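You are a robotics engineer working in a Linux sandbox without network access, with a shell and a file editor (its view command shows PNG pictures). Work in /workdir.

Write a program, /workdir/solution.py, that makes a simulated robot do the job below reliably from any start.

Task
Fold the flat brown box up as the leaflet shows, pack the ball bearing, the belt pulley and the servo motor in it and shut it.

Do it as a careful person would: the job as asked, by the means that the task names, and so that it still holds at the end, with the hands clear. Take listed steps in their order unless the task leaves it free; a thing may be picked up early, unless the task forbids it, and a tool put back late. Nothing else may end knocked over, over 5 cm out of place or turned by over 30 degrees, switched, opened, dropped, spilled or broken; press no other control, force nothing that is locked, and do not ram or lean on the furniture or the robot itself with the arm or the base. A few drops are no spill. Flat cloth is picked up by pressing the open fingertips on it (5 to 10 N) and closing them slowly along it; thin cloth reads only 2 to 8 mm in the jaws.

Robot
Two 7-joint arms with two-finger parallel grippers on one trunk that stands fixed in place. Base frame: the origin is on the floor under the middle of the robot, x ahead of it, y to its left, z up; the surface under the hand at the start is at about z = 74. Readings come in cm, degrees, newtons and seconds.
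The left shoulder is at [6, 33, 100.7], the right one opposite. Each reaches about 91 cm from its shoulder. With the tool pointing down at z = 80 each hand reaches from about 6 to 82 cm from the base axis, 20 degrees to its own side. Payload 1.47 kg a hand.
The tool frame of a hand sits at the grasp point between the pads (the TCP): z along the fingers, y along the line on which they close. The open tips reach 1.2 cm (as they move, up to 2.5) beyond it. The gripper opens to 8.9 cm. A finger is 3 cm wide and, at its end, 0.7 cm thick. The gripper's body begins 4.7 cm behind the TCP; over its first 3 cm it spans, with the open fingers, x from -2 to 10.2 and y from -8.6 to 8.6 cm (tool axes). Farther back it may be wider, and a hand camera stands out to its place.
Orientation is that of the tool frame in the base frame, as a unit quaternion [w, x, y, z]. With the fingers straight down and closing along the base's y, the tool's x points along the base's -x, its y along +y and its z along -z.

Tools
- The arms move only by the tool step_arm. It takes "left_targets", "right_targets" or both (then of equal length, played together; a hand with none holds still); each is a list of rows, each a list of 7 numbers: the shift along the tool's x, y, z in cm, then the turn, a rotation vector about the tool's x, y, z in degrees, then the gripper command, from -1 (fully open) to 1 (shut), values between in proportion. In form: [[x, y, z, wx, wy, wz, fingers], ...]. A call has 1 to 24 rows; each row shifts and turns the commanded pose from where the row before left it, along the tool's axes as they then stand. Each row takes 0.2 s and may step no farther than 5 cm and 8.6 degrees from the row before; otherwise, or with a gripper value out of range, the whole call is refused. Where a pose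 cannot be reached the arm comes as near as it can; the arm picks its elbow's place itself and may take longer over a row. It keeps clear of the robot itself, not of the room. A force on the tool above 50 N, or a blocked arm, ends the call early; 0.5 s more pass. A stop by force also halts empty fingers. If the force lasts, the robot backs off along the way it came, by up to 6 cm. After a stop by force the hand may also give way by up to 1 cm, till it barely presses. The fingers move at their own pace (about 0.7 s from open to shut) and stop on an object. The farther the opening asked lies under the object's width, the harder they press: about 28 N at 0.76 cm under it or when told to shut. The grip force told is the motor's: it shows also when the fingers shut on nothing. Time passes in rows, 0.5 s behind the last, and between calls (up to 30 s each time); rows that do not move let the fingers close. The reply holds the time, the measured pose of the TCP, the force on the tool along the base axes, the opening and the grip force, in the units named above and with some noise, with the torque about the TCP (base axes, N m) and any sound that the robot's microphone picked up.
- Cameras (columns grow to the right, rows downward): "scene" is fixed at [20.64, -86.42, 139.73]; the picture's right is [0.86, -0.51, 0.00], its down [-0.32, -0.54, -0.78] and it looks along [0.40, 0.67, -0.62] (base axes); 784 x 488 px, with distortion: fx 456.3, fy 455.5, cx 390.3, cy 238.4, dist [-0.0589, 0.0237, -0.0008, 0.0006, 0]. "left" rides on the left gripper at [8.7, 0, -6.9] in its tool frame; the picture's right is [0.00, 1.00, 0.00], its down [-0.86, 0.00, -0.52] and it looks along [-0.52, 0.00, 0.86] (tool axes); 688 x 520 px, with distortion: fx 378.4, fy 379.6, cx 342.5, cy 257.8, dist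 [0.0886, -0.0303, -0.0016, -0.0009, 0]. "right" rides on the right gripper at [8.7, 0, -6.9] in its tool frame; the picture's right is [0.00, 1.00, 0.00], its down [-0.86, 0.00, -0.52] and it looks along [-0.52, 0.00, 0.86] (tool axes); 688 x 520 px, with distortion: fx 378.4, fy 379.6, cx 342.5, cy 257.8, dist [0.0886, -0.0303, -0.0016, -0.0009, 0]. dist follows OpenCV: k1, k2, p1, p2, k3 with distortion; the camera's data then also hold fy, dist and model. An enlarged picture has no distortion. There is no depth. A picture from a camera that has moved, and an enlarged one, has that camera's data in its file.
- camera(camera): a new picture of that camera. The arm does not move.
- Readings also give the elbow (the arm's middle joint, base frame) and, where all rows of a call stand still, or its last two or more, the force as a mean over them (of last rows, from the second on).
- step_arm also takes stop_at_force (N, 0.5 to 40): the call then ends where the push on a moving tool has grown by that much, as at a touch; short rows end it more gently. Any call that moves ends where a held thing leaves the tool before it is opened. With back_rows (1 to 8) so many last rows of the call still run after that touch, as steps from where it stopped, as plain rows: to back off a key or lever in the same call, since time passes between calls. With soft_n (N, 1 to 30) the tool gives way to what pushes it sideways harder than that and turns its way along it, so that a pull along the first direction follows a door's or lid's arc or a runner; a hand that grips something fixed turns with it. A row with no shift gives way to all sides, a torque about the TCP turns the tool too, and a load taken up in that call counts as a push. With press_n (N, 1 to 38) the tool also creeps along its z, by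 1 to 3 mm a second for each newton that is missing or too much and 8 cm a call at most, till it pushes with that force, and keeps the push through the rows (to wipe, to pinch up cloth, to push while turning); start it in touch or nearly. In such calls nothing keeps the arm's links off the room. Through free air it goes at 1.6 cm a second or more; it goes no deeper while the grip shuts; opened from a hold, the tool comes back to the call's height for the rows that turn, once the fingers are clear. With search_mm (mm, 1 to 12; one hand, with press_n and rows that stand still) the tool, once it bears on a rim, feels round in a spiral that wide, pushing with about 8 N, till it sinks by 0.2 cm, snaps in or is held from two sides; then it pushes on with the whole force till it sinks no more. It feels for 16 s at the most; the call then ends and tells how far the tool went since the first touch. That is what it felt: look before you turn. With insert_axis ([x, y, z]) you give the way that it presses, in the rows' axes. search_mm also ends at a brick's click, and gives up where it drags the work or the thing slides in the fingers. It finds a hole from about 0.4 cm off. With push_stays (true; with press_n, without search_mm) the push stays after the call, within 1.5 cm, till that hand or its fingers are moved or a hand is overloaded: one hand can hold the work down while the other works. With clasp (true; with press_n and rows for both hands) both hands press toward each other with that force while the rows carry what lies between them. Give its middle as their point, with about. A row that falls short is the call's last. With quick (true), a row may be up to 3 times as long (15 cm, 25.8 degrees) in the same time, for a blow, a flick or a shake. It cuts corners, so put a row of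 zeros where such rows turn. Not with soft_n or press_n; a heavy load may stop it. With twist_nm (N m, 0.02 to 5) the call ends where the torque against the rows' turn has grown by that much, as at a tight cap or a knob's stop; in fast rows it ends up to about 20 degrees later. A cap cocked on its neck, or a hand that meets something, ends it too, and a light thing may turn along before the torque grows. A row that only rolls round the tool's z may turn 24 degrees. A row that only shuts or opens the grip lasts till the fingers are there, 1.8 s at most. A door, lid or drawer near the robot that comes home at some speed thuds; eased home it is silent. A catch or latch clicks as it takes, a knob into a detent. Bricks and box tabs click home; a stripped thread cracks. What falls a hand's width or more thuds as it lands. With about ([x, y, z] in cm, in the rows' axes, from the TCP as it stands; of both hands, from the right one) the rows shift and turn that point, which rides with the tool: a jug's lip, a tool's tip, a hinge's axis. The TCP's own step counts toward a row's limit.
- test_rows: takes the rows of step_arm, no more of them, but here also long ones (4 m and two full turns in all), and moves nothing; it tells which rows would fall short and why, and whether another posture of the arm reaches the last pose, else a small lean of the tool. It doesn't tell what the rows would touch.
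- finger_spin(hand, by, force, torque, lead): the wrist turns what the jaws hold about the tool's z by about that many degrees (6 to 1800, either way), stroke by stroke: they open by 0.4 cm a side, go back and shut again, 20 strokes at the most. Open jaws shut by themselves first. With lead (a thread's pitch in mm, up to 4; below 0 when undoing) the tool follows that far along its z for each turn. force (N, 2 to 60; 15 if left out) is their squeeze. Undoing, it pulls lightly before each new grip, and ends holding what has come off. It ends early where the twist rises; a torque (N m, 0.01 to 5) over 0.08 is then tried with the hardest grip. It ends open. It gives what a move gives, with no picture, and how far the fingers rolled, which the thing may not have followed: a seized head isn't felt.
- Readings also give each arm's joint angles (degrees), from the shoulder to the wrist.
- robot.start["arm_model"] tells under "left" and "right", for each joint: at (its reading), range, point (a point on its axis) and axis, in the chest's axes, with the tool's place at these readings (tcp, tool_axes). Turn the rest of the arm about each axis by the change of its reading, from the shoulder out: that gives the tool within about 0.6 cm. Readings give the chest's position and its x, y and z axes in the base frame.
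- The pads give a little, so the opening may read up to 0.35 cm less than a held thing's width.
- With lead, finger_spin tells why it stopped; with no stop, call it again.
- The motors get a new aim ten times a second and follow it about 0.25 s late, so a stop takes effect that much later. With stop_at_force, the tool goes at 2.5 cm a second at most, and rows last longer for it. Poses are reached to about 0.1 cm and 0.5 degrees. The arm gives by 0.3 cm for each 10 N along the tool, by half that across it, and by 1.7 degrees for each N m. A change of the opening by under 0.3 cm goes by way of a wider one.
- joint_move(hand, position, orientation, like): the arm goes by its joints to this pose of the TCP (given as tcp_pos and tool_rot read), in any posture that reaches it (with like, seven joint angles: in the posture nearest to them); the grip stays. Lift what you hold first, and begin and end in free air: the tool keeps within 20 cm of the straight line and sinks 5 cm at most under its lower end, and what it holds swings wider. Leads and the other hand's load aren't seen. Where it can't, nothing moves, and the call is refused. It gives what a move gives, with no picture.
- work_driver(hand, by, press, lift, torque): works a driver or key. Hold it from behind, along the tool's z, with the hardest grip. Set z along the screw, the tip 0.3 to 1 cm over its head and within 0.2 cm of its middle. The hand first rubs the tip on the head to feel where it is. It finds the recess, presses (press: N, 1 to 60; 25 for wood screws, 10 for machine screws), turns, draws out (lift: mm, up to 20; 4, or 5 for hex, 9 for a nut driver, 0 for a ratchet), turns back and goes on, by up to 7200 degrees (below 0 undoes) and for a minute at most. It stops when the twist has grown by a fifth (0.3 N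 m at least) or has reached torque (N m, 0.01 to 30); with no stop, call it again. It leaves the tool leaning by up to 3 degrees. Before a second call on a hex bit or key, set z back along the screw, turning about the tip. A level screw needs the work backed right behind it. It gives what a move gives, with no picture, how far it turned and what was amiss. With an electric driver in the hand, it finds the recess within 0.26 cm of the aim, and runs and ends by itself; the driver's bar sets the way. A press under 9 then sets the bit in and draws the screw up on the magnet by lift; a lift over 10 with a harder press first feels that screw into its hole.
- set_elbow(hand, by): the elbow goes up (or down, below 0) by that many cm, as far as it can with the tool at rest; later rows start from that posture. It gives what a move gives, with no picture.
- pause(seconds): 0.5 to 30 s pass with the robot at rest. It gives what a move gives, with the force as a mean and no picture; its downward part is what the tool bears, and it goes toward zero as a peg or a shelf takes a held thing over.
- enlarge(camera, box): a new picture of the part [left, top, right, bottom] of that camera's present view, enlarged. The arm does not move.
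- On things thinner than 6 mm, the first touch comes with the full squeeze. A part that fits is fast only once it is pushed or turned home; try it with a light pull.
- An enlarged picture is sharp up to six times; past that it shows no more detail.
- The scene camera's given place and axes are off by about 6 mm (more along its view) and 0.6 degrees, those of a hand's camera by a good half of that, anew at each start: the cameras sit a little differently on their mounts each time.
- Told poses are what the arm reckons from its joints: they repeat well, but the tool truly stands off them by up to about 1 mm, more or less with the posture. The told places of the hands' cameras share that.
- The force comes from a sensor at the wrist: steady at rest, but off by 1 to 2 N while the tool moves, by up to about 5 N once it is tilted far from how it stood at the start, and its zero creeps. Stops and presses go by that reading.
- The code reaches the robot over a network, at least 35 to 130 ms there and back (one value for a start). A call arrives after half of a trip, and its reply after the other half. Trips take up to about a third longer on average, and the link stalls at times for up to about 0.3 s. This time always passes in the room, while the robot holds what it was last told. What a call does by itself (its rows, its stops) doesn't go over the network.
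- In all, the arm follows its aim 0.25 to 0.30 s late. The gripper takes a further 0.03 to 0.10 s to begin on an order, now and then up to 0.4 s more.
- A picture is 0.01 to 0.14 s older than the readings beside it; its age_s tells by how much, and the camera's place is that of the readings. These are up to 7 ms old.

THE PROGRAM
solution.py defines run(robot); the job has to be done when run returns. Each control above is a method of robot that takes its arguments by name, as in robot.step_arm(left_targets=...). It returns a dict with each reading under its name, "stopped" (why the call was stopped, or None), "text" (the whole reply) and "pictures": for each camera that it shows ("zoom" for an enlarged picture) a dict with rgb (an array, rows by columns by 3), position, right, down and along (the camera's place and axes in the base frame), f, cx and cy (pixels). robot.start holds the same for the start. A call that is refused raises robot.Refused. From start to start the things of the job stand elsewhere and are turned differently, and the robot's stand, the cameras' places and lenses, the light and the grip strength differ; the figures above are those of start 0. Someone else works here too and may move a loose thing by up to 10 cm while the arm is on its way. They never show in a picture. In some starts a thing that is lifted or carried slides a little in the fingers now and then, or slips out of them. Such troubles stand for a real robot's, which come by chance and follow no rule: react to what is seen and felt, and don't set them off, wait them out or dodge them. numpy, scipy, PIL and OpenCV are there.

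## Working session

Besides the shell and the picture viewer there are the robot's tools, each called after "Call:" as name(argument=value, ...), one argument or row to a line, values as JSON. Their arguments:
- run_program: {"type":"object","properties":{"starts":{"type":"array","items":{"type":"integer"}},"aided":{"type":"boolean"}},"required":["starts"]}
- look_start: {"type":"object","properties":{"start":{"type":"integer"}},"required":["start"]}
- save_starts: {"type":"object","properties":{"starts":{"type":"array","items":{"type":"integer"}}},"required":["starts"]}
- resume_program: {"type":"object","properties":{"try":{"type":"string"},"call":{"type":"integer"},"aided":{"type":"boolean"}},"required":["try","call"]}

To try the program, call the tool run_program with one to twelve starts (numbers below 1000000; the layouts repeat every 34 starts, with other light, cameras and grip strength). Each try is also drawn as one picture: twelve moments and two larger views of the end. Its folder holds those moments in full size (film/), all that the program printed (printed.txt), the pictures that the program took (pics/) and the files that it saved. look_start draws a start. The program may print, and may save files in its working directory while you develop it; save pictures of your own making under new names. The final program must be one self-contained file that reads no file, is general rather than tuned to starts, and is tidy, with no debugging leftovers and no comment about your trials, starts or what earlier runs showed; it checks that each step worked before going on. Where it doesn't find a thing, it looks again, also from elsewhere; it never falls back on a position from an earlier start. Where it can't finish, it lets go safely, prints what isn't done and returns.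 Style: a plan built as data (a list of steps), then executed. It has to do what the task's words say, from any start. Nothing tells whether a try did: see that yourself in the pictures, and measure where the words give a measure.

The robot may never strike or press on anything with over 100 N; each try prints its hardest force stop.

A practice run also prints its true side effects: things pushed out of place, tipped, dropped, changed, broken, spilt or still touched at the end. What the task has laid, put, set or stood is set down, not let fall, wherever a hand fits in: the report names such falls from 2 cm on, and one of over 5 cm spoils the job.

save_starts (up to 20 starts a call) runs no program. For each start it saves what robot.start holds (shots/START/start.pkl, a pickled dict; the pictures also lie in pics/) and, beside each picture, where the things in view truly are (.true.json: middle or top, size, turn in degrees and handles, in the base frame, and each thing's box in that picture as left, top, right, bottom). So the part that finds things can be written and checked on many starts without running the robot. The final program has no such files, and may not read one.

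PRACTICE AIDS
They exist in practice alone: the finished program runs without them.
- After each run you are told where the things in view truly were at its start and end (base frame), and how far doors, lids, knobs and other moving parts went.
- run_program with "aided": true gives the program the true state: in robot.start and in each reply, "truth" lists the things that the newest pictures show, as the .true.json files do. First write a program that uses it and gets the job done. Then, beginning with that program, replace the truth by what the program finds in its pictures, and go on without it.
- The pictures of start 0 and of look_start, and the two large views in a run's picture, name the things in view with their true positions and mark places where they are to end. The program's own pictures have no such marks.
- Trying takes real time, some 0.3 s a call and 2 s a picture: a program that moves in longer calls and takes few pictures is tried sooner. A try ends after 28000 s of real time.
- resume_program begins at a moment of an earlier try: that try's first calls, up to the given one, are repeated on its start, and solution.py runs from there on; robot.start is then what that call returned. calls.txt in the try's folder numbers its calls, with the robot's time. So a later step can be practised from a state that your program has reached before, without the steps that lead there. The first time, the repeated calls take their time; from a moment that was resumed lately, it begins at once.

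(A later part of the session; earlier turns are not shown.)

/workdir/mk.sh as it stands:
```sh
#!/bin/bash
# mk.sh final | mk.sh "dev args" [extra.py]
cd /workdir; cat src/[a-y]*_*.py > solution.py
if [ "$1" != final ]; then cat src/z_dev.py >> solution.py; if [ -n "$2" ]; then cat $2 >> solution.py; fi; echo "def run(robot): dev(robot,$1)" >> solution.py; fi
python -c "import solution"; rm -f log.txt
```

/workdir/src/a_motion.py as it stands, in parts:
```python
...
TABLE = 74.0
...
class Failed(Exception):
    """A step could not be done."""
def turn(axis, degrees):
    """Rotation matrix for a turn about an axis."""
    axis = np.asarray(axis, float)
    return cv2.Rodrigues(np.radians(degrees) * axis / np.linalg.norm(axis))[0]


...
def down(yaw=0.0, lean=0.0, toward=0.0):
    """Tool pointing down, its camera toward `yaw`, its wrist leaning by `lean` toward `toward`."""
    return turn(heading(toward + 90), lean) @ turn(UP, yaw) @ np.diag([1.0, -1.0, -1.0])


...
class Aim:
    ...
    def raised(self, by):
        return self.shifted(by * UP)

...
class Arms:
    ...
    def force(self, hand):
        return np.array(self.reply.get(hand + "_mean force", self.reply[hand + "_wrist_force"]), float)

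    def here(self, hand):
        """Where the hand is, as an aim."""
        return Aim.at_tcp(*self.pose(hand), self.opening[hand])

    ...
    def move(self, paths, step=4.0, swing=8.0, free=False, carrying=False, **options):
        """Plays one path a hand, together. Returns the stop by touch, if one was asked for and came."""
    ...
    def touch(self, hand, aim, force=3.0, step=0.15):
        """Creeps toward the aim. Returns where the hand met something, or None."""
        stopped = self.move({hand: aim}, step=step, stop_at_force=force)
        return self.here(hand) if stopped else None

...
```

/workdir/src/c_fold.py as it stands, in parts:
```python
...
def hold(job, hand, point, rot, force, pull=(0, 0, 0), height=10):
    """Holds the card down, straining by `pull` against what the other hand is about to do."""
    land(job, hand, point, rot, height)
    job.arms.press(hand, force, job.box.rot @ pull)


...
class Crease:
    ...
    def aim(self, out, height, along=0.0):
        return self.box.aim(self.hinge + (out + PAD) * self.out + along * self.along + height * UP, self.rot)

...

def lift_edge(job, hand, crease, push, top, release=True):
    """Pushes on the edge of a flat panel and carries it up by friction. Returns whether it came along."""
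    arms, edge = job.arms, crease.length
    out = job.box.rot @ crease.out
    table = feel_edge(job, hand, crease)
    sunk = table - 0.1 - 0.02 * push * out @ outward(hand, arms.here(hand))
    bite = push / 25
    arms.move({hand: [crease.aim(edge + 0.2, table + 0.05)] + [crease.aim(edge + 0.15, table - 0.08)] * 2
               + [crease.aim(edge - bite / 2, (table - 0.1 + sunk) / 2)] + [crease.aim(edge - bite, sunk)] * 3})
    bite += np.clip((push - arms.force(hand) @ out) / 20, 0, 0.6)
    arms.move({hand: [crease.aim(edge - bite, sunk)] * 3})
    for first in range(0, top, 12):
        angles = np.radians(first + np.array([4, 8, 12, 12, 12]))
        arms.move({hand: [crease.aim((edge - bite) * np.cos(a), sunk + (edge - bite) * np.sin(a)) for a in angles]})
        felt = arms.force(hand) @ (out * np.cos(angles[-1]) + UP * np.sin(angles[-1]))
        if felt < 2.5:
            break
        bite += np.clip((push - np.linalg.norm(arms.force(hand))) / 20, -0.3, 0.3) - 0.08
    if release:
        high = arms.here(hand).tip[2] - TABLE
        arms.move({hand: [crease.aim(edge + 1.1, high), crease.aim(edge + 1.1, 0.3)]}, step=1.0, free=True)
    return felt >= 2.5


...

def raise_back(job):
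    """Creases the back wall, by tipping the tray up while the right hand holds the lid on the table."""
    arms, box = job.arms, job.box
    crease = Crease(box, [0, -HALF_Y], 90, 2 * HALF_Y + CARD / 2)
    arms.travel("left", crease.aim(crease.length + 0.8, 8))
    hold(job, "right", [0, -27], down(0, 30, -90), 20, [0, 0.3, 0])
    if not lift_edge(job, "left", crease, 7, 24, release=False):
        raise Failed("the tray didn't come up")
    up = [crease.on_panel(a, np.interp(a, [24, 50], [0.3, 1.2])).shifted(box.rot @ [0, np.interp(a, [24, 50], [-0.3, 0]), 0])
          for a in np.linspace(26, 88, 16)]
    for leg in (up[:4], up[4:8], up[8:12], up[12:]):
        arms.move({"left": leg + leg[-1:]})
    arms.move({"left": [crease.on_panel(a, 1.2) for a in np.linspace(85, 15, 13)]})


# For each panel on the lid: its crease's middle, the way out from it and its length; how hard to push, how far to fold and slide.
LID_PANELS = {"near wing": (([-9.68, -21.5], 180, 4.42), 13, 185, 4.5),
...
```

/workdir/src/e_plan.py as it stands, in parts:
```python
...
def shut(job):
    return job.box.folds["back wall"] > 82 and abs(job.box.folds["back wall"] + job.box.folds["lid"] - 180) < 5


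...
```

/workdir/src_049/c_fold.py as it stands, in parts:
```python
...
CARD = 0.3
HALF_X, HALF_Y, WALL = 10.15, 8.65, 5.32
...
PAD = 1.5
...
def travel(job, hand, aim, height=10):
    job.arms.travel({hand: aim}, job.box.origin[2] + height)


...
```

```bash
cd /workdir && cp -r src src_077 && python - <<'EOF'
import re
p='src/c_fold.py'; s=open(p).read()
a=s.index('def raise_back(job):'); b=s.index('# For each panel on the lid')
s=s[:a]+'''def raise_back(job, push=9):
    """Creases the back wall: the lid is held down, and the tray is tipped up by its front wall while pushed onto that crease."""
    arms, box = job.arms, job.box
    first, reach = box.folds["back wall"] + box.folds["lid"], 2 * HALF_Y + CARD

    def at(angle, reach):
        return box.aim([0, PAD - HALF_Y, 0] + turn([1, 0, 0], angle) @ [0, reach, 2.0], down(90))

    arms.travel("left", at(first, reach + 2).raised(6))
    hold(job, "right", [0, -27], down(0, 30, -90), 20, [0, 0.3, 0])
    arms.move({"left": [at(first, reach + 2), at(first, reach + 1)]}, step=2.0)
    touched = arms.touch("left", at(first, reach - 1.5), force=4)
    if touched is None:
        raise Failed("the front wall isn't there")
    reach += (touched.tip - at(first, reach).tip) @ box.rot @ turn([1, 0, 0], first)[:, 1] - 0.3
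    for angles in np.array_split(np.linspace(first, 88, 24), 8):
        arms.move({"left": [at(angle, reach) for angle in (*angles, angles[-1], angles[-1])]})
        felt = np.linalg.norm(arms.force("left"))
        if felt < 2.5:
            raise Failed("the tray slipped off the finger")
        reach += np.clip((felt - push) / 25, -0.3, 0.3)
    arms.move({"left": [at(angle, reach) for angle in np.linspace(88, 30, 14)] + [at(30, reach + 1), at(30, reach + 2)]}, free=True)


'''+s[b:]
s=s.replace('def lift_edge(job, hand, crease, push, top, release=True):','def lift_edge(job, hand, crease, push, top):')
s=s.replace('''    if release:
        high = arms.here(hand).tip[2] - TABLE
        arms.move({hand: [crease.aim(edge + 1.1, high), crease.aim(edge + 1.1, 0.3)]}, step=1.0, free=True)
''','''    high = arms.here(hand).tip[2] - TABLE
    arms.move({hand: [crease.aim(edge + 1.1, high), crease.aim(edge + 1.1, 0.3)]}, step=1.0, free=True)
''')
open(p,'w').write(s)
EOF
grep -n "place" runs/077_start112/log.txt | head -2; grep -n "^ *21[0-3] " runs/077_start112/log.txt; sed -n 208,216p runs/077_start112/calls.txt | cut -c1-120; ./mk.sh "11,11,(51,-17),2,(0,-0.01,0.12,0,-0.03,-0.01)"
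```

```text
8:place [51.0 -17.0 74.0] box [47.9 -6.3 74.0] -15
49:== 5 slide the blank to the work place 98.1
214:211 jm R[-3.32 -21.00 35.50] q[9,-27,1,127,-4,61,11] w8.89 
217:213 mv L[0.04 11.09 10.09] box[0.1 0.0 0.2]0/0 
208 472.0 s step_arm
209 474.9 s joint_move
210 475.0 s camera
211 477.3 s joint_move
212 477.4 s camera
213 483.0 s step_arm
214 484.6 s step_arm
215 487.2 s step_arm
216 491.5 s step_arm
```

Call:
resume_program(
  try="077_start112",
  call=211,
  aided=true,
)

```text
start 112: the program ran to its end; ended at 689 s after 92 calls; force stops 0; side effects: none; picture: runs/078_start112/film.png
truly, at the start (base frame, cm): flat brown box middle [48.0, -6.3, 74.1], turned 165.0 degrees; ball bearing middle [37.7, 19.7, 74.9], turned -92.0 degrees; flat brown box inside top [47.9, -6.5, 74.3], turned 165.0 degrees; belt pulley middle [55.7, 17.9, 74.9], turned -55.0 degrees; servo motor middle [64.8, 21.0, 74.9], turned 146.0 degrees; flat brown box back wall middle [45.0, -17.2, 74.1], turned to -0.0 degrees (shut 90.0, open 0.0); flat brown box right back ear middle [32.7, -13.8, 74.1], turned to 0.0 degrees (shut 90.0, open 0.0); flat brown box right side middle [35.6, -2.9, 74.1], turned to 0.0 degrees (shut 90.0, open 0.0); flat brown box lid middle [42.1, -27.6, 74.1], turned to 0.0 degrees (shut 90.0, open 0.0); flat brown box left back ear middle [57.3, -20.6, 74.1], turned to 0.0 degrees (shut 90.0, open 0.0); flat brown box left side middle [60.3, -9.7, 74.1], turned to 0.0 degrees (shut 90.0, open 0.0); flat brown box right lid wing middle [30.7, -24.9, 74.1], turned to 0.0 degrees (shut 90.0, open 0.0); flat brown box front wall middle [51.0, 4.6, 74.1], turned to -0.0 degrees (shut 90.0, open 0.0); flat brown box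 inner wall middle [52.6, 10.3, 74.1], turned to -0.0 degrees (shut 90.0, open 0.0); flat brown box left lid wing middle [53.4, -31.1, 74.1], turned to 0.0 degrees (shut 90.0, open 0.0); flat brown box right front ear middle [38.6, 7.9, 74.1], turned to -0.0 degrees (shut 90.0, open 0.0)
truly, at the end (base frame, cm): flat brown box middle [51.2, -6.0, 74.1], turned 180.0 degrees; ball bearing middle [37.7, 19.7, 74.9], turned -92.0 degrees; flat brown box inside top [51.2, -6.1, 74.3], turned 180.0 degrees; belt pulley middle [55.7, 17.9, 74.9], turned -55.0 degrees; servo motor middle [64.8, 21.0, 74.9], turned 146.0 degrees; flat brown box lid flap middle [51.1, -33.7, 86.9], turned to 55.5 degrees (shut 90.0, open 0.0); flat brown box right lid wing middle [41.5, -25.6, 82.7], turned to 90.7 degrees (shut 90.0, open 0.0); flat brown box lid middle [51.1, -26.4, 80.8], turned to -0.3 degrees (shut 90.0, open 0.0); flat brown box left lid wing middle [60.8, -25.7, 82.7], turned to 90.6 degrees (shut 90.0, open 0.0); flat brown box wall top middle [51.3, 2.4, 79.5], turned to 80.0 degrees (shut 90.0, open 0.0); flat brown box right front ear middle [44.0, 2.4, 76.9], turned to 89.6 degrees (shut 90.0, open 0.0); flat brown box front wall middle [51.3, 2.7, 76.8], turned to 89.5 degrees (shut 90.0, open 0.0); flat brown box inner wall middle [51.3, 2.0, 77.0], turned to 99.1 degrees (shut 90.0, open 0.0); flat brown box left front ear middle [58.6, 2.3, 76.9], turned to 89.6 degrees (shut 90.0, open 0.0); flat brown box right back ear middle [43.9, -14.6, 76.9], turned to 82.8 degrees (shut 90.0, open 0.0); flat brown box back wall middle [51.2, -16.9, 75.5], turned to 29.6 degrees (shut 90.0, open 0.0)
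truly, parts that move: flat brown box back wall turns from 90 (shut) to 0 (open) degrees: -0 at the start, -1.8 to 30.4 on the way, 29.6 at the end; flat brown box right back ear turns from 90 (shut) to 0 (open) degrees: 0 at the start, -20.6 to 152.1 on the way, 82.8 at the end; flat brown box right side turns from 90 (shut) to 0 (open) degrees: 0 at the start, 0 to 144.7 on the way, 88.7 at the end; flat brown box lid turns from 90 (shut) to 0 (open) degrees: 0 at the start, -0.5 to 6 on the way, -0.3 at the end; flat brown box left back ear turns from 90 (shut) to 0 (open) degrees: 0 at the start, -8.3 to 152 on the way, 82.8 at the end; flat brown box left side turns from 90 (shut) to 0 (open) degrees: 0 at the start, 0 to 139.3 on the way, 88.7 at the end; flat brown box right lid wing turns from 90 (shut) to 0 (open) degrees: 0 at the start, 0 to 172 on the way, 90.7 at the end; flat brown box front wall turns from 90 (shut) to 0 (open) degrees: -0 at the start, -0.1 to 90.5 on the way, 89.5 at the end
```

```bash
cd /workdir && head -32 runs/078_start112/log.txt | cut -c1-190; tail -4 runs/078_start112/log.txt
```

```text
== 11 raise the back wall and fold the lid's wings and flap 477.3
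  1 mv L[0.06 12.41 10.17] box[0.0 0.0 0.2]0/0 Sf=90 Sn=89 Eff=90 Efn=90 Ebf=80 Ebn=80 FW=90 WT=80 IW=100
  2 touch L[-0.04 12.44 7.98] 
  3 mv R[0.10 -26.95 9.98] 
  4 touch R[-0.13 -26.97 1.29] 
  5 touch R[-0.04 -27.01 0.49] 
  6 press R[-0.09 -26.99 0.34]F[4.4 -2.6 18.8] 
  7 mv L[-0.00 11.55 2.01] 
  8 touch L[-0.02 10.44 1.97] IW=99
  9 mv L[-0.07 10.03 4.25]F[-2.0 4.6 0.3] box[0.0 -0.1 1.4]0/7 LID=2
 10 mv L[0.03 8.95 7.55]F[-1.9 8.5 2.8] box[0.1 -0.4 3.2]0/18 LID=4
 11 mv L[0.15 7.26 10.64]F[-3.4 10.9 5.4] box[0.2 -1.1 4.9]0/29 Sf=89 Sn=88 Efn=91 LID=6
 12 mv L[0.25 4.61 13.42]F[-2.6 11.5 8.1] box[0.2 -2.3 6.2]0/42 Efn=90 LID=3
 13 mv L[0.13 1.68 15.53]F[0.9 2.2 2.5] box[0.2 -3.6 7.3]0/54 Sn=89 LID=2
 14 mv L[0.12 -1.68 16.81]F[0.1 1.6 3.5] box[0.2 -5.2 8.0]0/66 LID=0
 15 mv L[0.07 -5.18 17.58]F[0.2 0.8 5.3] box[0.2 -6.9 8.6]0/77 
 16 mv L[0.07 -8.73 17.60]F[0.3 -0.5 6.8] box[0.2 -8.6 8.8]0/89 
 17 mv L[-0.06 8.11 11.07] box[0.2 -1.3 4.5]0/30 
 18 mv L[0.00 -18.57 15.94] Ebf=83 Ebn=83 BW=30
 19 touch L[0.06 -18.47 1.38] 
 20 touch L[0.06 -18.54 0.56] 
 21 press R[-0.12 -27.06 0.42]F[0.6 -0.5 6.7] 
 22 mv R[-0.28 -26.99 8.06] 
 23 mv R[-14.89 -38.03 12.03] 
 24 mv R[-16.29 -22.84 10.22] 
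 25 mv R[-16.48 -21.50 10.01] 
 26 touch R[-16.34 -21.46 3.10] 
 27 press L[0.05 -18.50 0.36]F[5.4 -2.5 26.3] 
 28 mv R[-16.44 -21.55 3.00] 
 29 touch R[-16.35 -21.49 0.58] 
 30 touch R[-16.40 -21.48 -0.01] 
 31 mv R[-16.36 -21.46 0.08] 
 91 jm R[-3.37 -21.03 35.47] q[9,-28,1,127,-4,61,11] w8.89 
see 2 1.00 d[-0.02 -0.06] -0.28 
The box is folded, packed and shut.
END Sf=89 Sn=89 Eff=90 Efn=90 Ebf=83 Ebn=83 FW=90 WT=80 IW=99 BW=30 Wf=91 Wn=91 FL=56 {'ball bearing': '[-13.5 25.7 0.9]', 'belt pulley': '[4.5 23.9 0.9]', 'servo motor': '[13.6 27.0 0.9]'}
```

```bash
cd /workdir && python - <<'EOF'
p='src/c_fold.py'; s=open(p).read()
s=s.replace('''        felt = np.linalg.norm(arms.force("left"))
        if felt < 2.5:
            raise Failed("the tray slipped off the finger")
        reach += np.clip((felt - push) / 25, -0.3, 0.3)
''','''        reach += np.clip((np.linalg.norm(arms.force("left")) - push) / 25, -0.3, 0.05)
''').replace('def raise_back(job, push=9):','def raise_back(job, push=10):')
open(p,'w').write(s)
p='src/e_plan.py'; s=open(p).read()
s=s.replace('- 180) < 5','- 180) < 7')
open(p,'w').write(s)
EOF
./mk.sh final
```

```text
(no output)
```

Call:
run_program(
  starts=[115],
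  aided=false,
)

```text
start 115: the program ran to its end; ended at 855 s after 372 calls; force stops 0; side effects: none; picture: runs/079_start115/film.png
truly, at the start (base frame, cm): flat brown box middle [55.6, -9.2, 74.1], turned -161.0 degrees; ball bearing middle [48.8, 21.5, 74.9], turned 22.0 degrees; flat brown box inside top [55.6, -9.4, 74.3], turned -161.0 degrees; belt pulley middle [64.5, 21.7, 74.9], turned 125.0 degrees; servo motor middle [55.8, 22.9, 74.9], turned 88.0 degrees; flat brown box right side middle [43.5, -13.4, 74.1], turned to 0.0 degrees (shut 90.0, open 0.0); flat brown box right back ear middle [47.1, -24.0, 74.1], turned to 0.0 degrees (shut 90.0, open 0.0); flat brown box right front ear middle [39.8, -2.7, 74.1], turned to -0.0 degrees (shut 90.0, open 0.0); flat brown box back wall middle [59.3, -19.9, 74.1], turned to -0.0 degrees (shut 90.0, open 0.0); flat brown box inner wall middle [50.0, 7.1, 74.1], turned to -0.0 degrees (shut 90.0, open 0.0); flat brown box front wall middle [51.9, 1.5, 74.1], turned to -0.0 degrees (shut 90.0, open 0.0); flat brown box right lid wing middle [51.8, -34.3, 74.1], turned to 0.0 degrees (shut 90.0, open 0.0); flat brown box wall top middle [50.9, 4.3, 74.1], turned to -0.0 degrees (shut 90.0, open 0.0); flat brown box lid middle [62.8, -30.1, 74.1], turned to 0.0 degrees (shut 90.0, open 0.0); flat brown box left side middle [67.7, -5.0, 74.1], turned to 0.0 degrees (shut 90.0, open 0.0); flat brown box left back ear middle [71.4, -15.7, 74.1], turned to 0.0 degrees (shut 90.0, open 0.0)
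truly, at the end (base frame, cm): flat brown box middle [51.3, -6.0, 74.1], turned 179.0 degrees; servo motor middle [56.8, -4.9, 75.2], turned 90.0 degrees; flat brown box wall top middle [51.4, 2.3, 79.5], turned to 80.9 degrees (shut 90.0, open 0.0); flat brown box front wall middle [51.4, 2.6, 76.8], turned to 89.5 degrees (shut 90.0, open 0.0); flat brown box inner wall middle [51.4, 1.9, 77.0], turned to 98.2 degrees (shut 90.0, open 0.0); flat brown box lid flap middle [51.4, 1.6, 76.9], turned to 89.3 degrees (shut 90.0, open 0.0); flat brown box back wall middle [51.2, -14.7, 76.8], turned to 90.1 degrees (shut 90.0, open 0.0); flat brown box lid middle [51.3, -6.5, 79.3], turned to 91.0 degrees (shut 90.0, open 0.0); flat brown box right lid wing middle [41.7, -6.1, 77.2], turned to 91.2 degrees (shut 90.0, open 0.0); flat brown box right side middle [41.2, -5.9, 76.8], turned to 89.3 degrees (shut 90.0, open 0.0); blue plug middle [62.6, 52.6, 74.7], turned -93.0 degrees; flat brown box left lid wing middle [61.0, -6.3, 77.2], turned to 90.9 degrees (shut 90.0, open 0.0); flat brown box left side middle [61.5, -6.2, 76.8], turned to 89.3 degrees (shut 90.0, open 0.0)
truly, parts that move: flat brown box right side turns from 90 (shut) to 0 (open) degrees: 0 at the start, 0 to 145 on the way, 89.3 at the end; flat brown box right back ear turns from 90 (shut) to 0 (open) degrees: 0 at the start, -21.3 to 152.5 on the way, 89.7 at the end; flat brown box right front ear turns from 90 (shut) to 0 (open) degrees: -0 at the start, -21.3 to 151.1 on the way, 89.6 at the end; flat brown box back wall turns from 90 (shut) to 0 (open) degrees: -0 at the start, -1.7 to 90.5 on the way, 90.1 at the end; flat brown box inner wall turns from 90 (shut) to 0 (open) degrees: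 -0 at the start, -0 to 110 on the way, 98.2 at the end; flat brown box front wall turns from 90 (shut) to 0 (open) degrees: -0 at the start, -0 to 94.5 on the way, 89.5 at the end; flat brown box right lid wing turns from 90 (shut) to 0 (open) degrees: 0 at the start, 0 to 172 on the way, 91.2 at the end; flat brown box wall top turns from 90 (shut) to 0 (open) degrees: -0 at the start, -0 to 98.4 on the way, 80.9 at the end
The box is folded, packed and shut.
```

View /workdir/runs/079_start115/film.png

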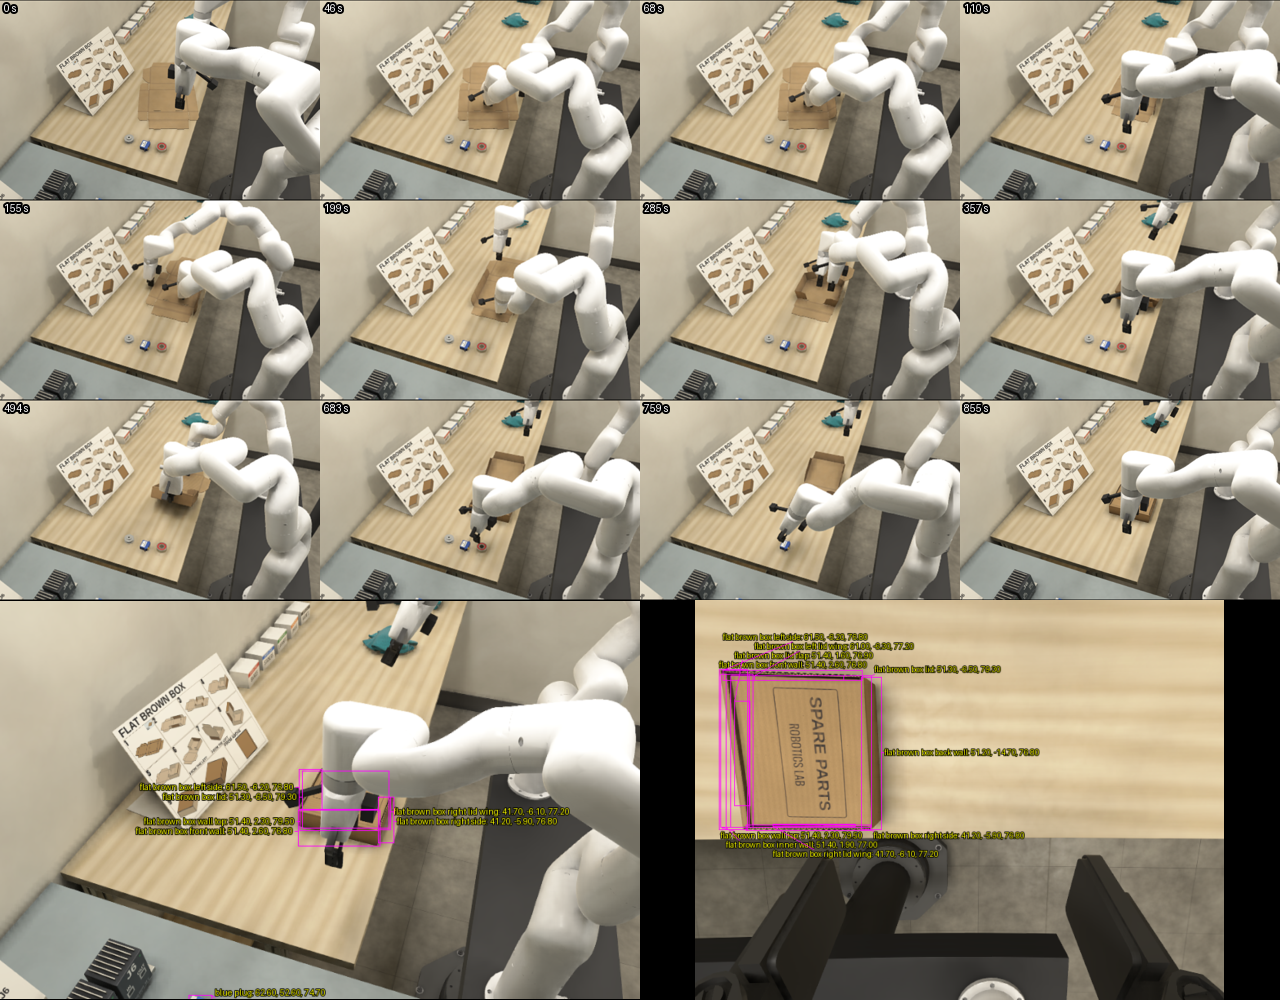

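```bash
cd /workdir && cp solution.py final_079.py && cat runs/079_start115/printed.txt
```

```text
The box is folded, packed and shut.
```

```bash
cd /workdir && ls -la --time-style=full-iso runs/079_start115 runs/078_start112 | cut -c24-140 | head -30; ls -ld --time-style=full-iso runs/077* | cut -c24-120; ls runs/079_start115/pics | wc -l; uptime; nproc; df -h /workdir | tail -1
```

```text
ent    4096 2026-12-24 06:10:16.503449861 +0000 .
ent    4096 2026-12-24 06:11:20.811452573 +0000 ..
ent 1077862 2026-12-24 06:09:48.197073924 +0000 01_s11_right.pkl
ent 1077905 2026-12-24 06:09:51.972591315 +0000 02_s11_right.pkl
ent    6221 1970-01-01 00:00:00.000000000 +0000 calls.txt
ent    4096 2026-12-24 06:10:16.487449860 +0000 film
ent 1594657 1970-01-01 00:00:00.000000000 +0000 film.png
ent    4372 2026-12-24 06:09:54.935448951 +0000 log.txt
ent    4096 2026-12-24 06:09:51.957446314 +0000 pics
ent       0 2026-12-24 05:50:22.310914338 +0000 printed.txt
ent   68906 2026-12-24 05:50:21.767399469 +0000 solution.py



ent    4096 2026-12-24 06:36:02.163515054 +0000 .
ent    4096 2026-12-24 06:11:20.811452573 +0000 ..
ent    7678 1970-01-01 00:00:00.000000000 +0000 calls.txt
ent    4096 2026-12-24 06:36:02.135515053 +0000 film
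ent 1546831 1970-01-01 00:00:00.000000000 +0000 film.png
ent    4096 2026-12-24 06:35:19.048191424 +0000 pics
ent      36 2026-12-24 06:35:23.291513415 +0000 printed.txt
ent   62283 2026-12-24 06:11:20.816334551 +0000 solution.py
t 4096 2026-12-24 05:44:53.015385603 +0000 runs/077_start108
t 4096 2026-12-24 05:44:29.427384608 +0000 runs/077_start109
t 4096 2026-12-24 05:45:20.283386753 +0000 runs/077_start110
t 4096 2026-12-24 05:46:28.215389618 +0000 runs/077_start111
t 4096 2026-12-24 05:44:00.343383381 +0000 runs/077_start112
t 4096 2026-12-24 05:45:39.135387548 +0000 runs/077_start113
t 4096 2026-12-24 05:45:33.631387316 +0000 runs/077_start114
t 4096 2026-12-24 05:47:09.455391358 +0000 runs/077_start117
74
 06:36:27 up 12:41,  0 users,  load average: 0.03, 0.03, 0.00
2
/dev/vda        252G  3.6G   78G   5% /
```

```bash
cd /workdir && for d in runs/07[4-7]*; do echo $d $(stat -c %y $d/solution.py | cut -c12-19) $(stat -c %y $d/log.txt | cut -c12-19) $(stat -c %y $d | cut -c12-19); done; ls -l --time-style=full-iso runs/079_start115/pics | awk '{print $7,$9}' | grep png | cut -c1-8,19- | awk 'NR%3==0' | tr '\n' ';'
```

```text
runs/074_start1 04:41:44 05:09:28 05:10:14
runs/074_start15 04:41:20 04:43:56 04:44:11
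runs/074_start3 04:41:25 05:05:47 05:06:30
runs/074_start30 04:41:19 04:47:38 04:48:06
runs/074_start4 04:41:43 05:04:48 05:05:28
runs/074_start9 04:41:19 05:01:27 05:02:09
runs/075_start30 05:13:38 05:15:55 05:16:09
runs/076_start15 05:16:47 05:20:48 05:21:06
runs/077_start108 05:21:45 05:44:12 05:44:53
runs/077_start109 05:21:45 05:43:47 05:44:29
runs/077_start110 05:22:16 05:44:44 05:45:20
runs/077_start111 05:21:46 05:45:49 05:46:28
runs/077_start112 05:22:11 05:43:27 05:44:00
runs/077_start113 05:22:11 05:45:08 05:45:39
runs/077_start114 05:21:48 05:45:02 05:45:33
runs/077_start117 05:22:13 05:46:29 05:47:09
00:00:00 000_scene.png;00:00:00 008_left.png;00:00:00 017_right.png;00:00:00 068_right.png;00:00:00 106_right.png;00:00:00 185_right.png;00:00:00 226_right.png;00:00:00 336_right.png;00:00:00 354_right.png;00:00:00 372_right.png;00:00:00 390_right.png;00:00:00 422_right.png;
```

```bash
cd /workdir && ./mk.sh "0,99,None,3"
```

```text
(no output)
```

Call:
run_program(
  starts=[116,118,119,120,121,122,123,124,125,126,127,128],
  aided=true,
)

```text
start 116: the program ran to its end; ended at 899 s after 409 calls; force stops 0; side effects: none; picture: runs/080_start116/film.png
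truly, at the start (base frame, cm): flat brown box middle [61.7, -18.1, 74.1], turned 176.0 degrees; ball bearing middle [65.8, 26.4, 74.9], turned 0.0 degrees; flat brown box inside top [61.7, -18.2, 74.3], turned 176.0 degrees; belt pulley middle [61.1, 13.3, 74.9], turned -143.0 degrees; servo motor middle [70.9, 10.0, 74.9], turned -163.0 degrees; flat brown box right back ear middle [48.2, -28.5, 74.1], turned to 0.0 degrees (shut 90.0, open 0.0); flat brown box right side middle [48.9, -17.3, 74.1], turned to -0.0 degrees (shut 90.0, open 0.0); flat brown box right lid wing middle [48.6, -39.7, 74.1], turned to 0.0 degrees (shut 90.0, open 0.0); flat brown box right front ear middle [49.6, -6.0, 74.1], turned to -0.0 degrees (shut 90.0, open 0.0); flat brown box back wall middle [61.0, -29.4, 74.1], turned to -0.0 degrees (shut 90.0, open 0.0); flat brown box lid middle [60.3, -40.1, 74.1], turned to 0.0 degrees (shut 90.0, open 0.0); flat brown box front wall middle [62.4, -6.8, 74.1], turned to -0.0 degrees (shut 90.0, open 0.0); flat brown box wall top middle [62.6, -3.8, 74.1], turned to -0.0 degrees (shut 90.0, open 0.0); blue plug middle [72.6, 52.6, 74.7], turned -93.0 degrees; flat brown box inner wall middle [62.8, -0.8, 74.1], turned to -0.0 degrees (shut 90.0, open 0.0)
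truly, at the end (base frame, cm): flat brown box middle [54.9, -6.0, 74.1], turned 179.0 degrees; servo motor middle [60.9, -4.9, 75.2], turned 177.0 degrees; flat brown box wall top middle [55.0, 2.4, 79.5], turned to 79.8 degrees (shut 90.0, open 0.0); flat brown box front wall middle [55.0, 2.7, 76.8], turned to 89.6 degrees (shut 90.0, open 0.0); flat brown box inner wall middle [55.0, 2.0, 77.0], turned to 99.3 degrees (shut 90.0, open 0.0); flat brown box lid flap middle [55.0, 1.7, 76.8], turned to 88.7 degrees (shut 90.0, open 0.0); flat brown box back wall middle [54.8, -14.6, 76.8], turned to 90.1 degrees (shut 90.0, open 0.0); flat brown box left front ear middle [62.3, 2.3, 76.8], turned to 89.6 degrees (shut 90.0, open 0.0); flat brown box lid middle [54.9, -6.5, 79.2], turned to 91.6 degrees (shut 90.0, open 0.0); flat brown box right side middle [44.7, -5.8, 76.8], turned to 89.4 degrees (shut 90.0, open 0.0); flat brown box right lid wing middle [45.2, -6.0, 77.1], turned to 90.6 degrees (shut 90.0, open 0.0); flat brown box left lid wing middle [64.6, -6.3, 77.1], turned to 90.3 degrees (shut 90.0, open 0.0); flat brown box left side middle [65.1, -6.1, 76.8], turned to 89.4 degrees (shut 90.0, open 0.0)
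truly, parts that move: flat brown box right back ear turns from 90 (shut) to 0 (open) degrees: 0 at the start, -19.8 to 151.6 on the way, 89.7 at the end; flat brown box right side turns from 90 (shut) to 0 (open) degrees: -0 at the start, -0 to 144.4 on the way, 89.4 at the end; flat brown box right lid wing turns from 90 (shut) to 0 (open) degrees: 0 at the start, -0.8 to 172 on the way, 90.6 at the end; flat brown box right front ear turns from 90 (shut) to 0 (open) degrees: -0 at the start, -19.8 to 152 on the way, 89.6 at the end; flat brown box back wall turns from 90 (shut) to 0 (open) degrees: -0 at the start, -1.8 to 90.5 on the way, 90.1 at the end; flat brown box lid turns from 90 (shut) to 0 (open) degrees: 0 at the start, -0.5 to 91.6 on the way, 91.6 at the end; flat brown box front wall turns from 90 (shut) to 0 (open) degrees: -0 at the start, -0.1 to 93.3 on the way, 89.6 at the end; flat brown box wall top turns from 90 (shut) to 0 (open) degrees: -0 at the start, -0 to 97.5 on the way, 79.8 at the end

start 118: the program ran to its end; ended at 941 s after 414 calls; force stops 0; side effects: none; picture: runs/080_start118/film.png
truly, at the start (base frame, cm): flat brown box middle [56.2, -25.4, 74.1], turned -169.0 degrees; ball bearing middle [64.5, 20.1, 74.9], turned -42.0 degrees; flat brown box inside top [56.3, -25.5, 74.3], turned -169.0 degrees; belt pulley middle [77.2, 25.0, 74.9], turned -141.0 degrees; servo motor middle [74.0, -4.9, 74.9], turned -159.0 degrees; flat brown box right side middle [43.7, -27.9, 74.1], turned to -0.0 degrees (shut 90.0, open 0.0); flat brown box right front ear middle [41.5, -16.8, 74.1], turned to -0.0 degrees (shut 90.0, open 0.0); flat brown box right back ear middle [45.9, -38.9, 74.1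], turned to 0.0 degrees (shut 90.0, open 0.0); flat brown box front wall middle [54.0, -14.3, 74.1], turned to -0.0 degrees (shut 90.0, open 0.0); flat brown box wall top middle [53.4, -11.3, 74.1], turned to -0.0 degrees (shut 90.0, open 0.0); flat brown box inner wall middle [52.9, -8.5, 74.1], turned to -0.0 degrees (shut 90.0, open 0.0); flat brown box back wall middle [58.4, -36.5, 74.1], turned to -0.0 degrees (shut 90.0, open 0.0); flat brown box right lid wing middle [49.1, -49.7, 74.1], turned to 0.0 degrees (shut 90.0, open 0.0); flat brown box left side middle [68.8, -22.9, 74.1], turned to 0.0 degrees (shut 90.0, open 0.0); flat brown box left front ear middle [66.6, -11.8, 74.1], turned to -0.0 degrees (shut 90.0, open 0.0); flat brown box lid middle [60.5, -47.1, 74.1], turned to 0.0 degrees (shut 90.0, open 0.0)
truly, at the end (base frame, cm): flat brown box middle [51.2, -5.8, 74.1], turned 179.0 degrees; ball bearing middle [45.4, -4.7, 75.2], turned -28.0 degrees; belt pulley middle [51.0, -7.3, 75.2], turned -136.0 degrees; servo motor middle [56.6, -5.0, 75.2], turned 178.0 degrees; flat brown box wall top middle [51.3, 2.5, 79.5], turned to 80.0 degrees (shut 90.0, open 0.0); flat brown box front wall middle [51.3, 2.9, 76.8], turned to 89.6 degrees (shut 90.0, open 0.0); flat brown box inner wall middle [51.3, 2.2, 77.0], turned to 99.1 degrees (shut 90.0, open 0.0); flat brown box lid flap middle [51.2, 1.8, 76.9], turned to 88.5 degrees (shut 90.0, open 0.0); flat brown box left front ear middle [58.5, 2.5, 76.8], turned to 89.6 degrees (shut 90.0, open 0.0); flat brown box back wall middle [51.1, -14.5, 76.8], turned to 89.6 degrees (shut 90.0, open 0.0); flat brown box lid middle [51.2, -6.3, 79.3], turned to 91.6 degrees (shut 90.0, open 0.0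); flat brown box right lid wing middle [41.5, -5.9, 77.2], turned to 90.7 degrees (shut 90.0, open 0.0); flat brown box right side middle [41.0, -5.7, 76.8], turned to 89.4 degrees (shut 90.0, open 0.0); flat brown box left lid wing middle [60.9, -6.1, 77.2], turned to 90.4 degrees (shut 90.0, open 0.0); flat brown box left side middle [61.4, -5.9, 76.8], turned to 89.4 degrees (shut 90.0, open 0.0); blue plug middle [67.6, 52.6, 74.7], turned -93.0 degrees
truly, parts that move: flat brown box right side turns from 90 (shut) to 0 (open) degrees: -0 at the start, -0 to 145 on the way, 89.4 at the end; flat brown box right front ear turns from 90 (shut) to 0 (open) degrees: -0 at the start, -21.1 to 151.4 on the way, 89.6 at the end; flat brown box right back ear turns from 90 (shut) to 0 (open) degrees: 0 at the start, -21.1 to 151.8 on the way, 89.6 at the end; flat brown box front wall turns from 90 (shut) to 0 (open) degrees: -0 at the start, -0 to 92 on the way, 89.6 at the end; flat brown box wall top turns from 90 (shut) to 0 (open) degrees: -0 at the start, -0 to 97.2 on the way, 80 at the end; flat brown box inner wall turns from 90 (shut) to 0 (open) degrees: -0 at the start, -0 to 107.3 on the way, 99.1 at the end; flat brown box back wall turns from 90 (shut) to 0 (open) degrees: -0 at the start, -1.8 to 90.5 on the way, 89.6 at the end; flat brown box right lid wing turns from 90 (shut) to 0 (open) degrees: 0 at the start, -1 to 172 on the way, 90.7 at the end

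start 119: the program ran to its end; ended at 916 s after 419 calls; force stops 0; side effects: none; picture: runs/080_start119/film.png
truly, at the start (base frame, cm): flat brown box middle [56.3, -11.8, 74.1], turned -174.0 degrees; ball bearing middle [56.7, 18.3, 74.9], turned -42.0 degrees; flat brown box inside top [56.3, -11.9, 74.3], turned -174.0 degrees; belt pulley middle [76.6, -3.2, 74.9], turned 84.0 degrees; servo motor middle [72.4, 9.5, 74.9], turned 149.0 degrees; flat brown box right back ear middle [44.7, -24.3, 74.1], turned to 0.0 degrees (shut 90.0, open 0.0); flat brown box right side middle [43.6, -13.1, 74.1], turned to 0.0 degrees (shut 90.0, open 0.0); flat brown box right lid wing middle [46.9, -35.3, 74.1], turned to 0.0 degrees (shut 90.0, open 0.0); flat brown box back wall middle [57.5, -23.0, 74.1], turned to -0.0 degrees (shut 90.0, open 0.0); flat brown box right front ear middle [42.4, -1.9, 74.1], turned to -0.0 degrees (shut 90.0, open 0.0); flat brown box inner wall middle [54.6, 5.4, 74.1], turned to -0.0 degrees (shut 90.0, open 0.0); flat brown box lid middle [58.5, -33.8, 74.1], turned to 0.0 degrees (shut 90.0, open 0.0); flat brown box wall top middle [54.9, 2.5, 74.1], turned to -0.0 degrees (shut 90.0, open 0.0); flat brown box front wall middle [55.2, -0.5, 74.1], turned to -0.0 degrees (shut 90.0, open 0.0); flat brown box left back ear middle [70.2, -21.7, 74.1], turned to 0.0 degrees (shut 90.0, open 0.0); flat brown box left side middle [69.1, -10.5, 74.1], turned to 0.0 degrees (shut 90.0, open 0.0)
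truly, at the end (base frame, cm): servo motor middle [57.0, -5.0, 75.2], turned -180.0 degrees; flat brown box wall top middle [51.4, 2.3, 79.5], turned to 80.4 degrees (shut 90.0, open 0.0); flat brown box front wall middle [51.4, 2.6, 76.8], turned to 89.5 degrees (shut 90.0, open 0.0); flat brown box inner wall middle [51.4, 1.9, 77.0], turned to 98.7 degrees (shut 90.0, open 0.0); flat brown box lid flap middle [51.4, 1.6, 77.1], turned to 89.7 degrees (shut 90.0, open 0.0); flat brown box back wall middle [51.3, -14.7, 76.8], turned to 90.1 degrees (shut 90.0, open 0.0); flat brown box lid middle [51.3, -6.5, 79.4], turned to 90.5 degrees (shut 90.0, open 0.0); flat brown box right lid wing middle [41.7, -6.1, 77.3], turned to 90.3 degrees (shut 90.0, open 0.0); flat brown box right side middle [41.2, -6.0, 76.8], turned to 89.3 degrees (shut 90.0, open 0.0); flat brown box left lid wing middle [61.0, -6.3, 77.3], turned to 90.2 degrees (shut 90.0, open 0.0); flat brown box left side middle [61.5, -6.1, 76.8], turned to 89.3 degrees (shut 90.0, open 0.0); blue plug middle [67.6, 52.6, 74.7], turned -93.0 degrees
truly, parts that move: flat brown box right back ear turns from 90 (shut) to 0 (open) degrees: 0 at the start, -22.9 to 152.6 on the way, 89.7 at the end; flat brown box right side turns from 90 (shut) to 0 (open) degrees: 0 at the start, 0 to 145.7 on the way, 89.3 at the end; flat brown box right lid wing turns from 90 (shut) to 0 (open) degrees: 0 at the start, -1.7 to 172 on the way, 90.3 at the end; flat brown box back wall turns from 90 (shut) to 0 (open) degrees: -0 at the start, -1.8 to 90.5 on the way, 90.1 at the end; flat brown box right front ear turns from 90 (shut) to 0 (open) degrees: -0 at the start, -23 to 151.2 on the way, 89.6 at the end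; flat brown box inner wall turns from 90 (shut) to 0 (open) degrees: -0 at the start, -0 to 109.5 on the way, 98.7 at the end; flat brown box lid turns from 90 (shut) to 0 (open) degrees: 0 at the start, -0.5 to 90.5 on the way, 90.5 at the end; flat brown box wall top turns from 90 (shut) to 0 (open) degrees: -0 at the start, -0 to 98.3 on the way, 80.4 at the end

start 120: the program ran to its end; ended at 823 s after 370 calls; force stops 0; side effects: none; picture: runs/080_start120/film.png
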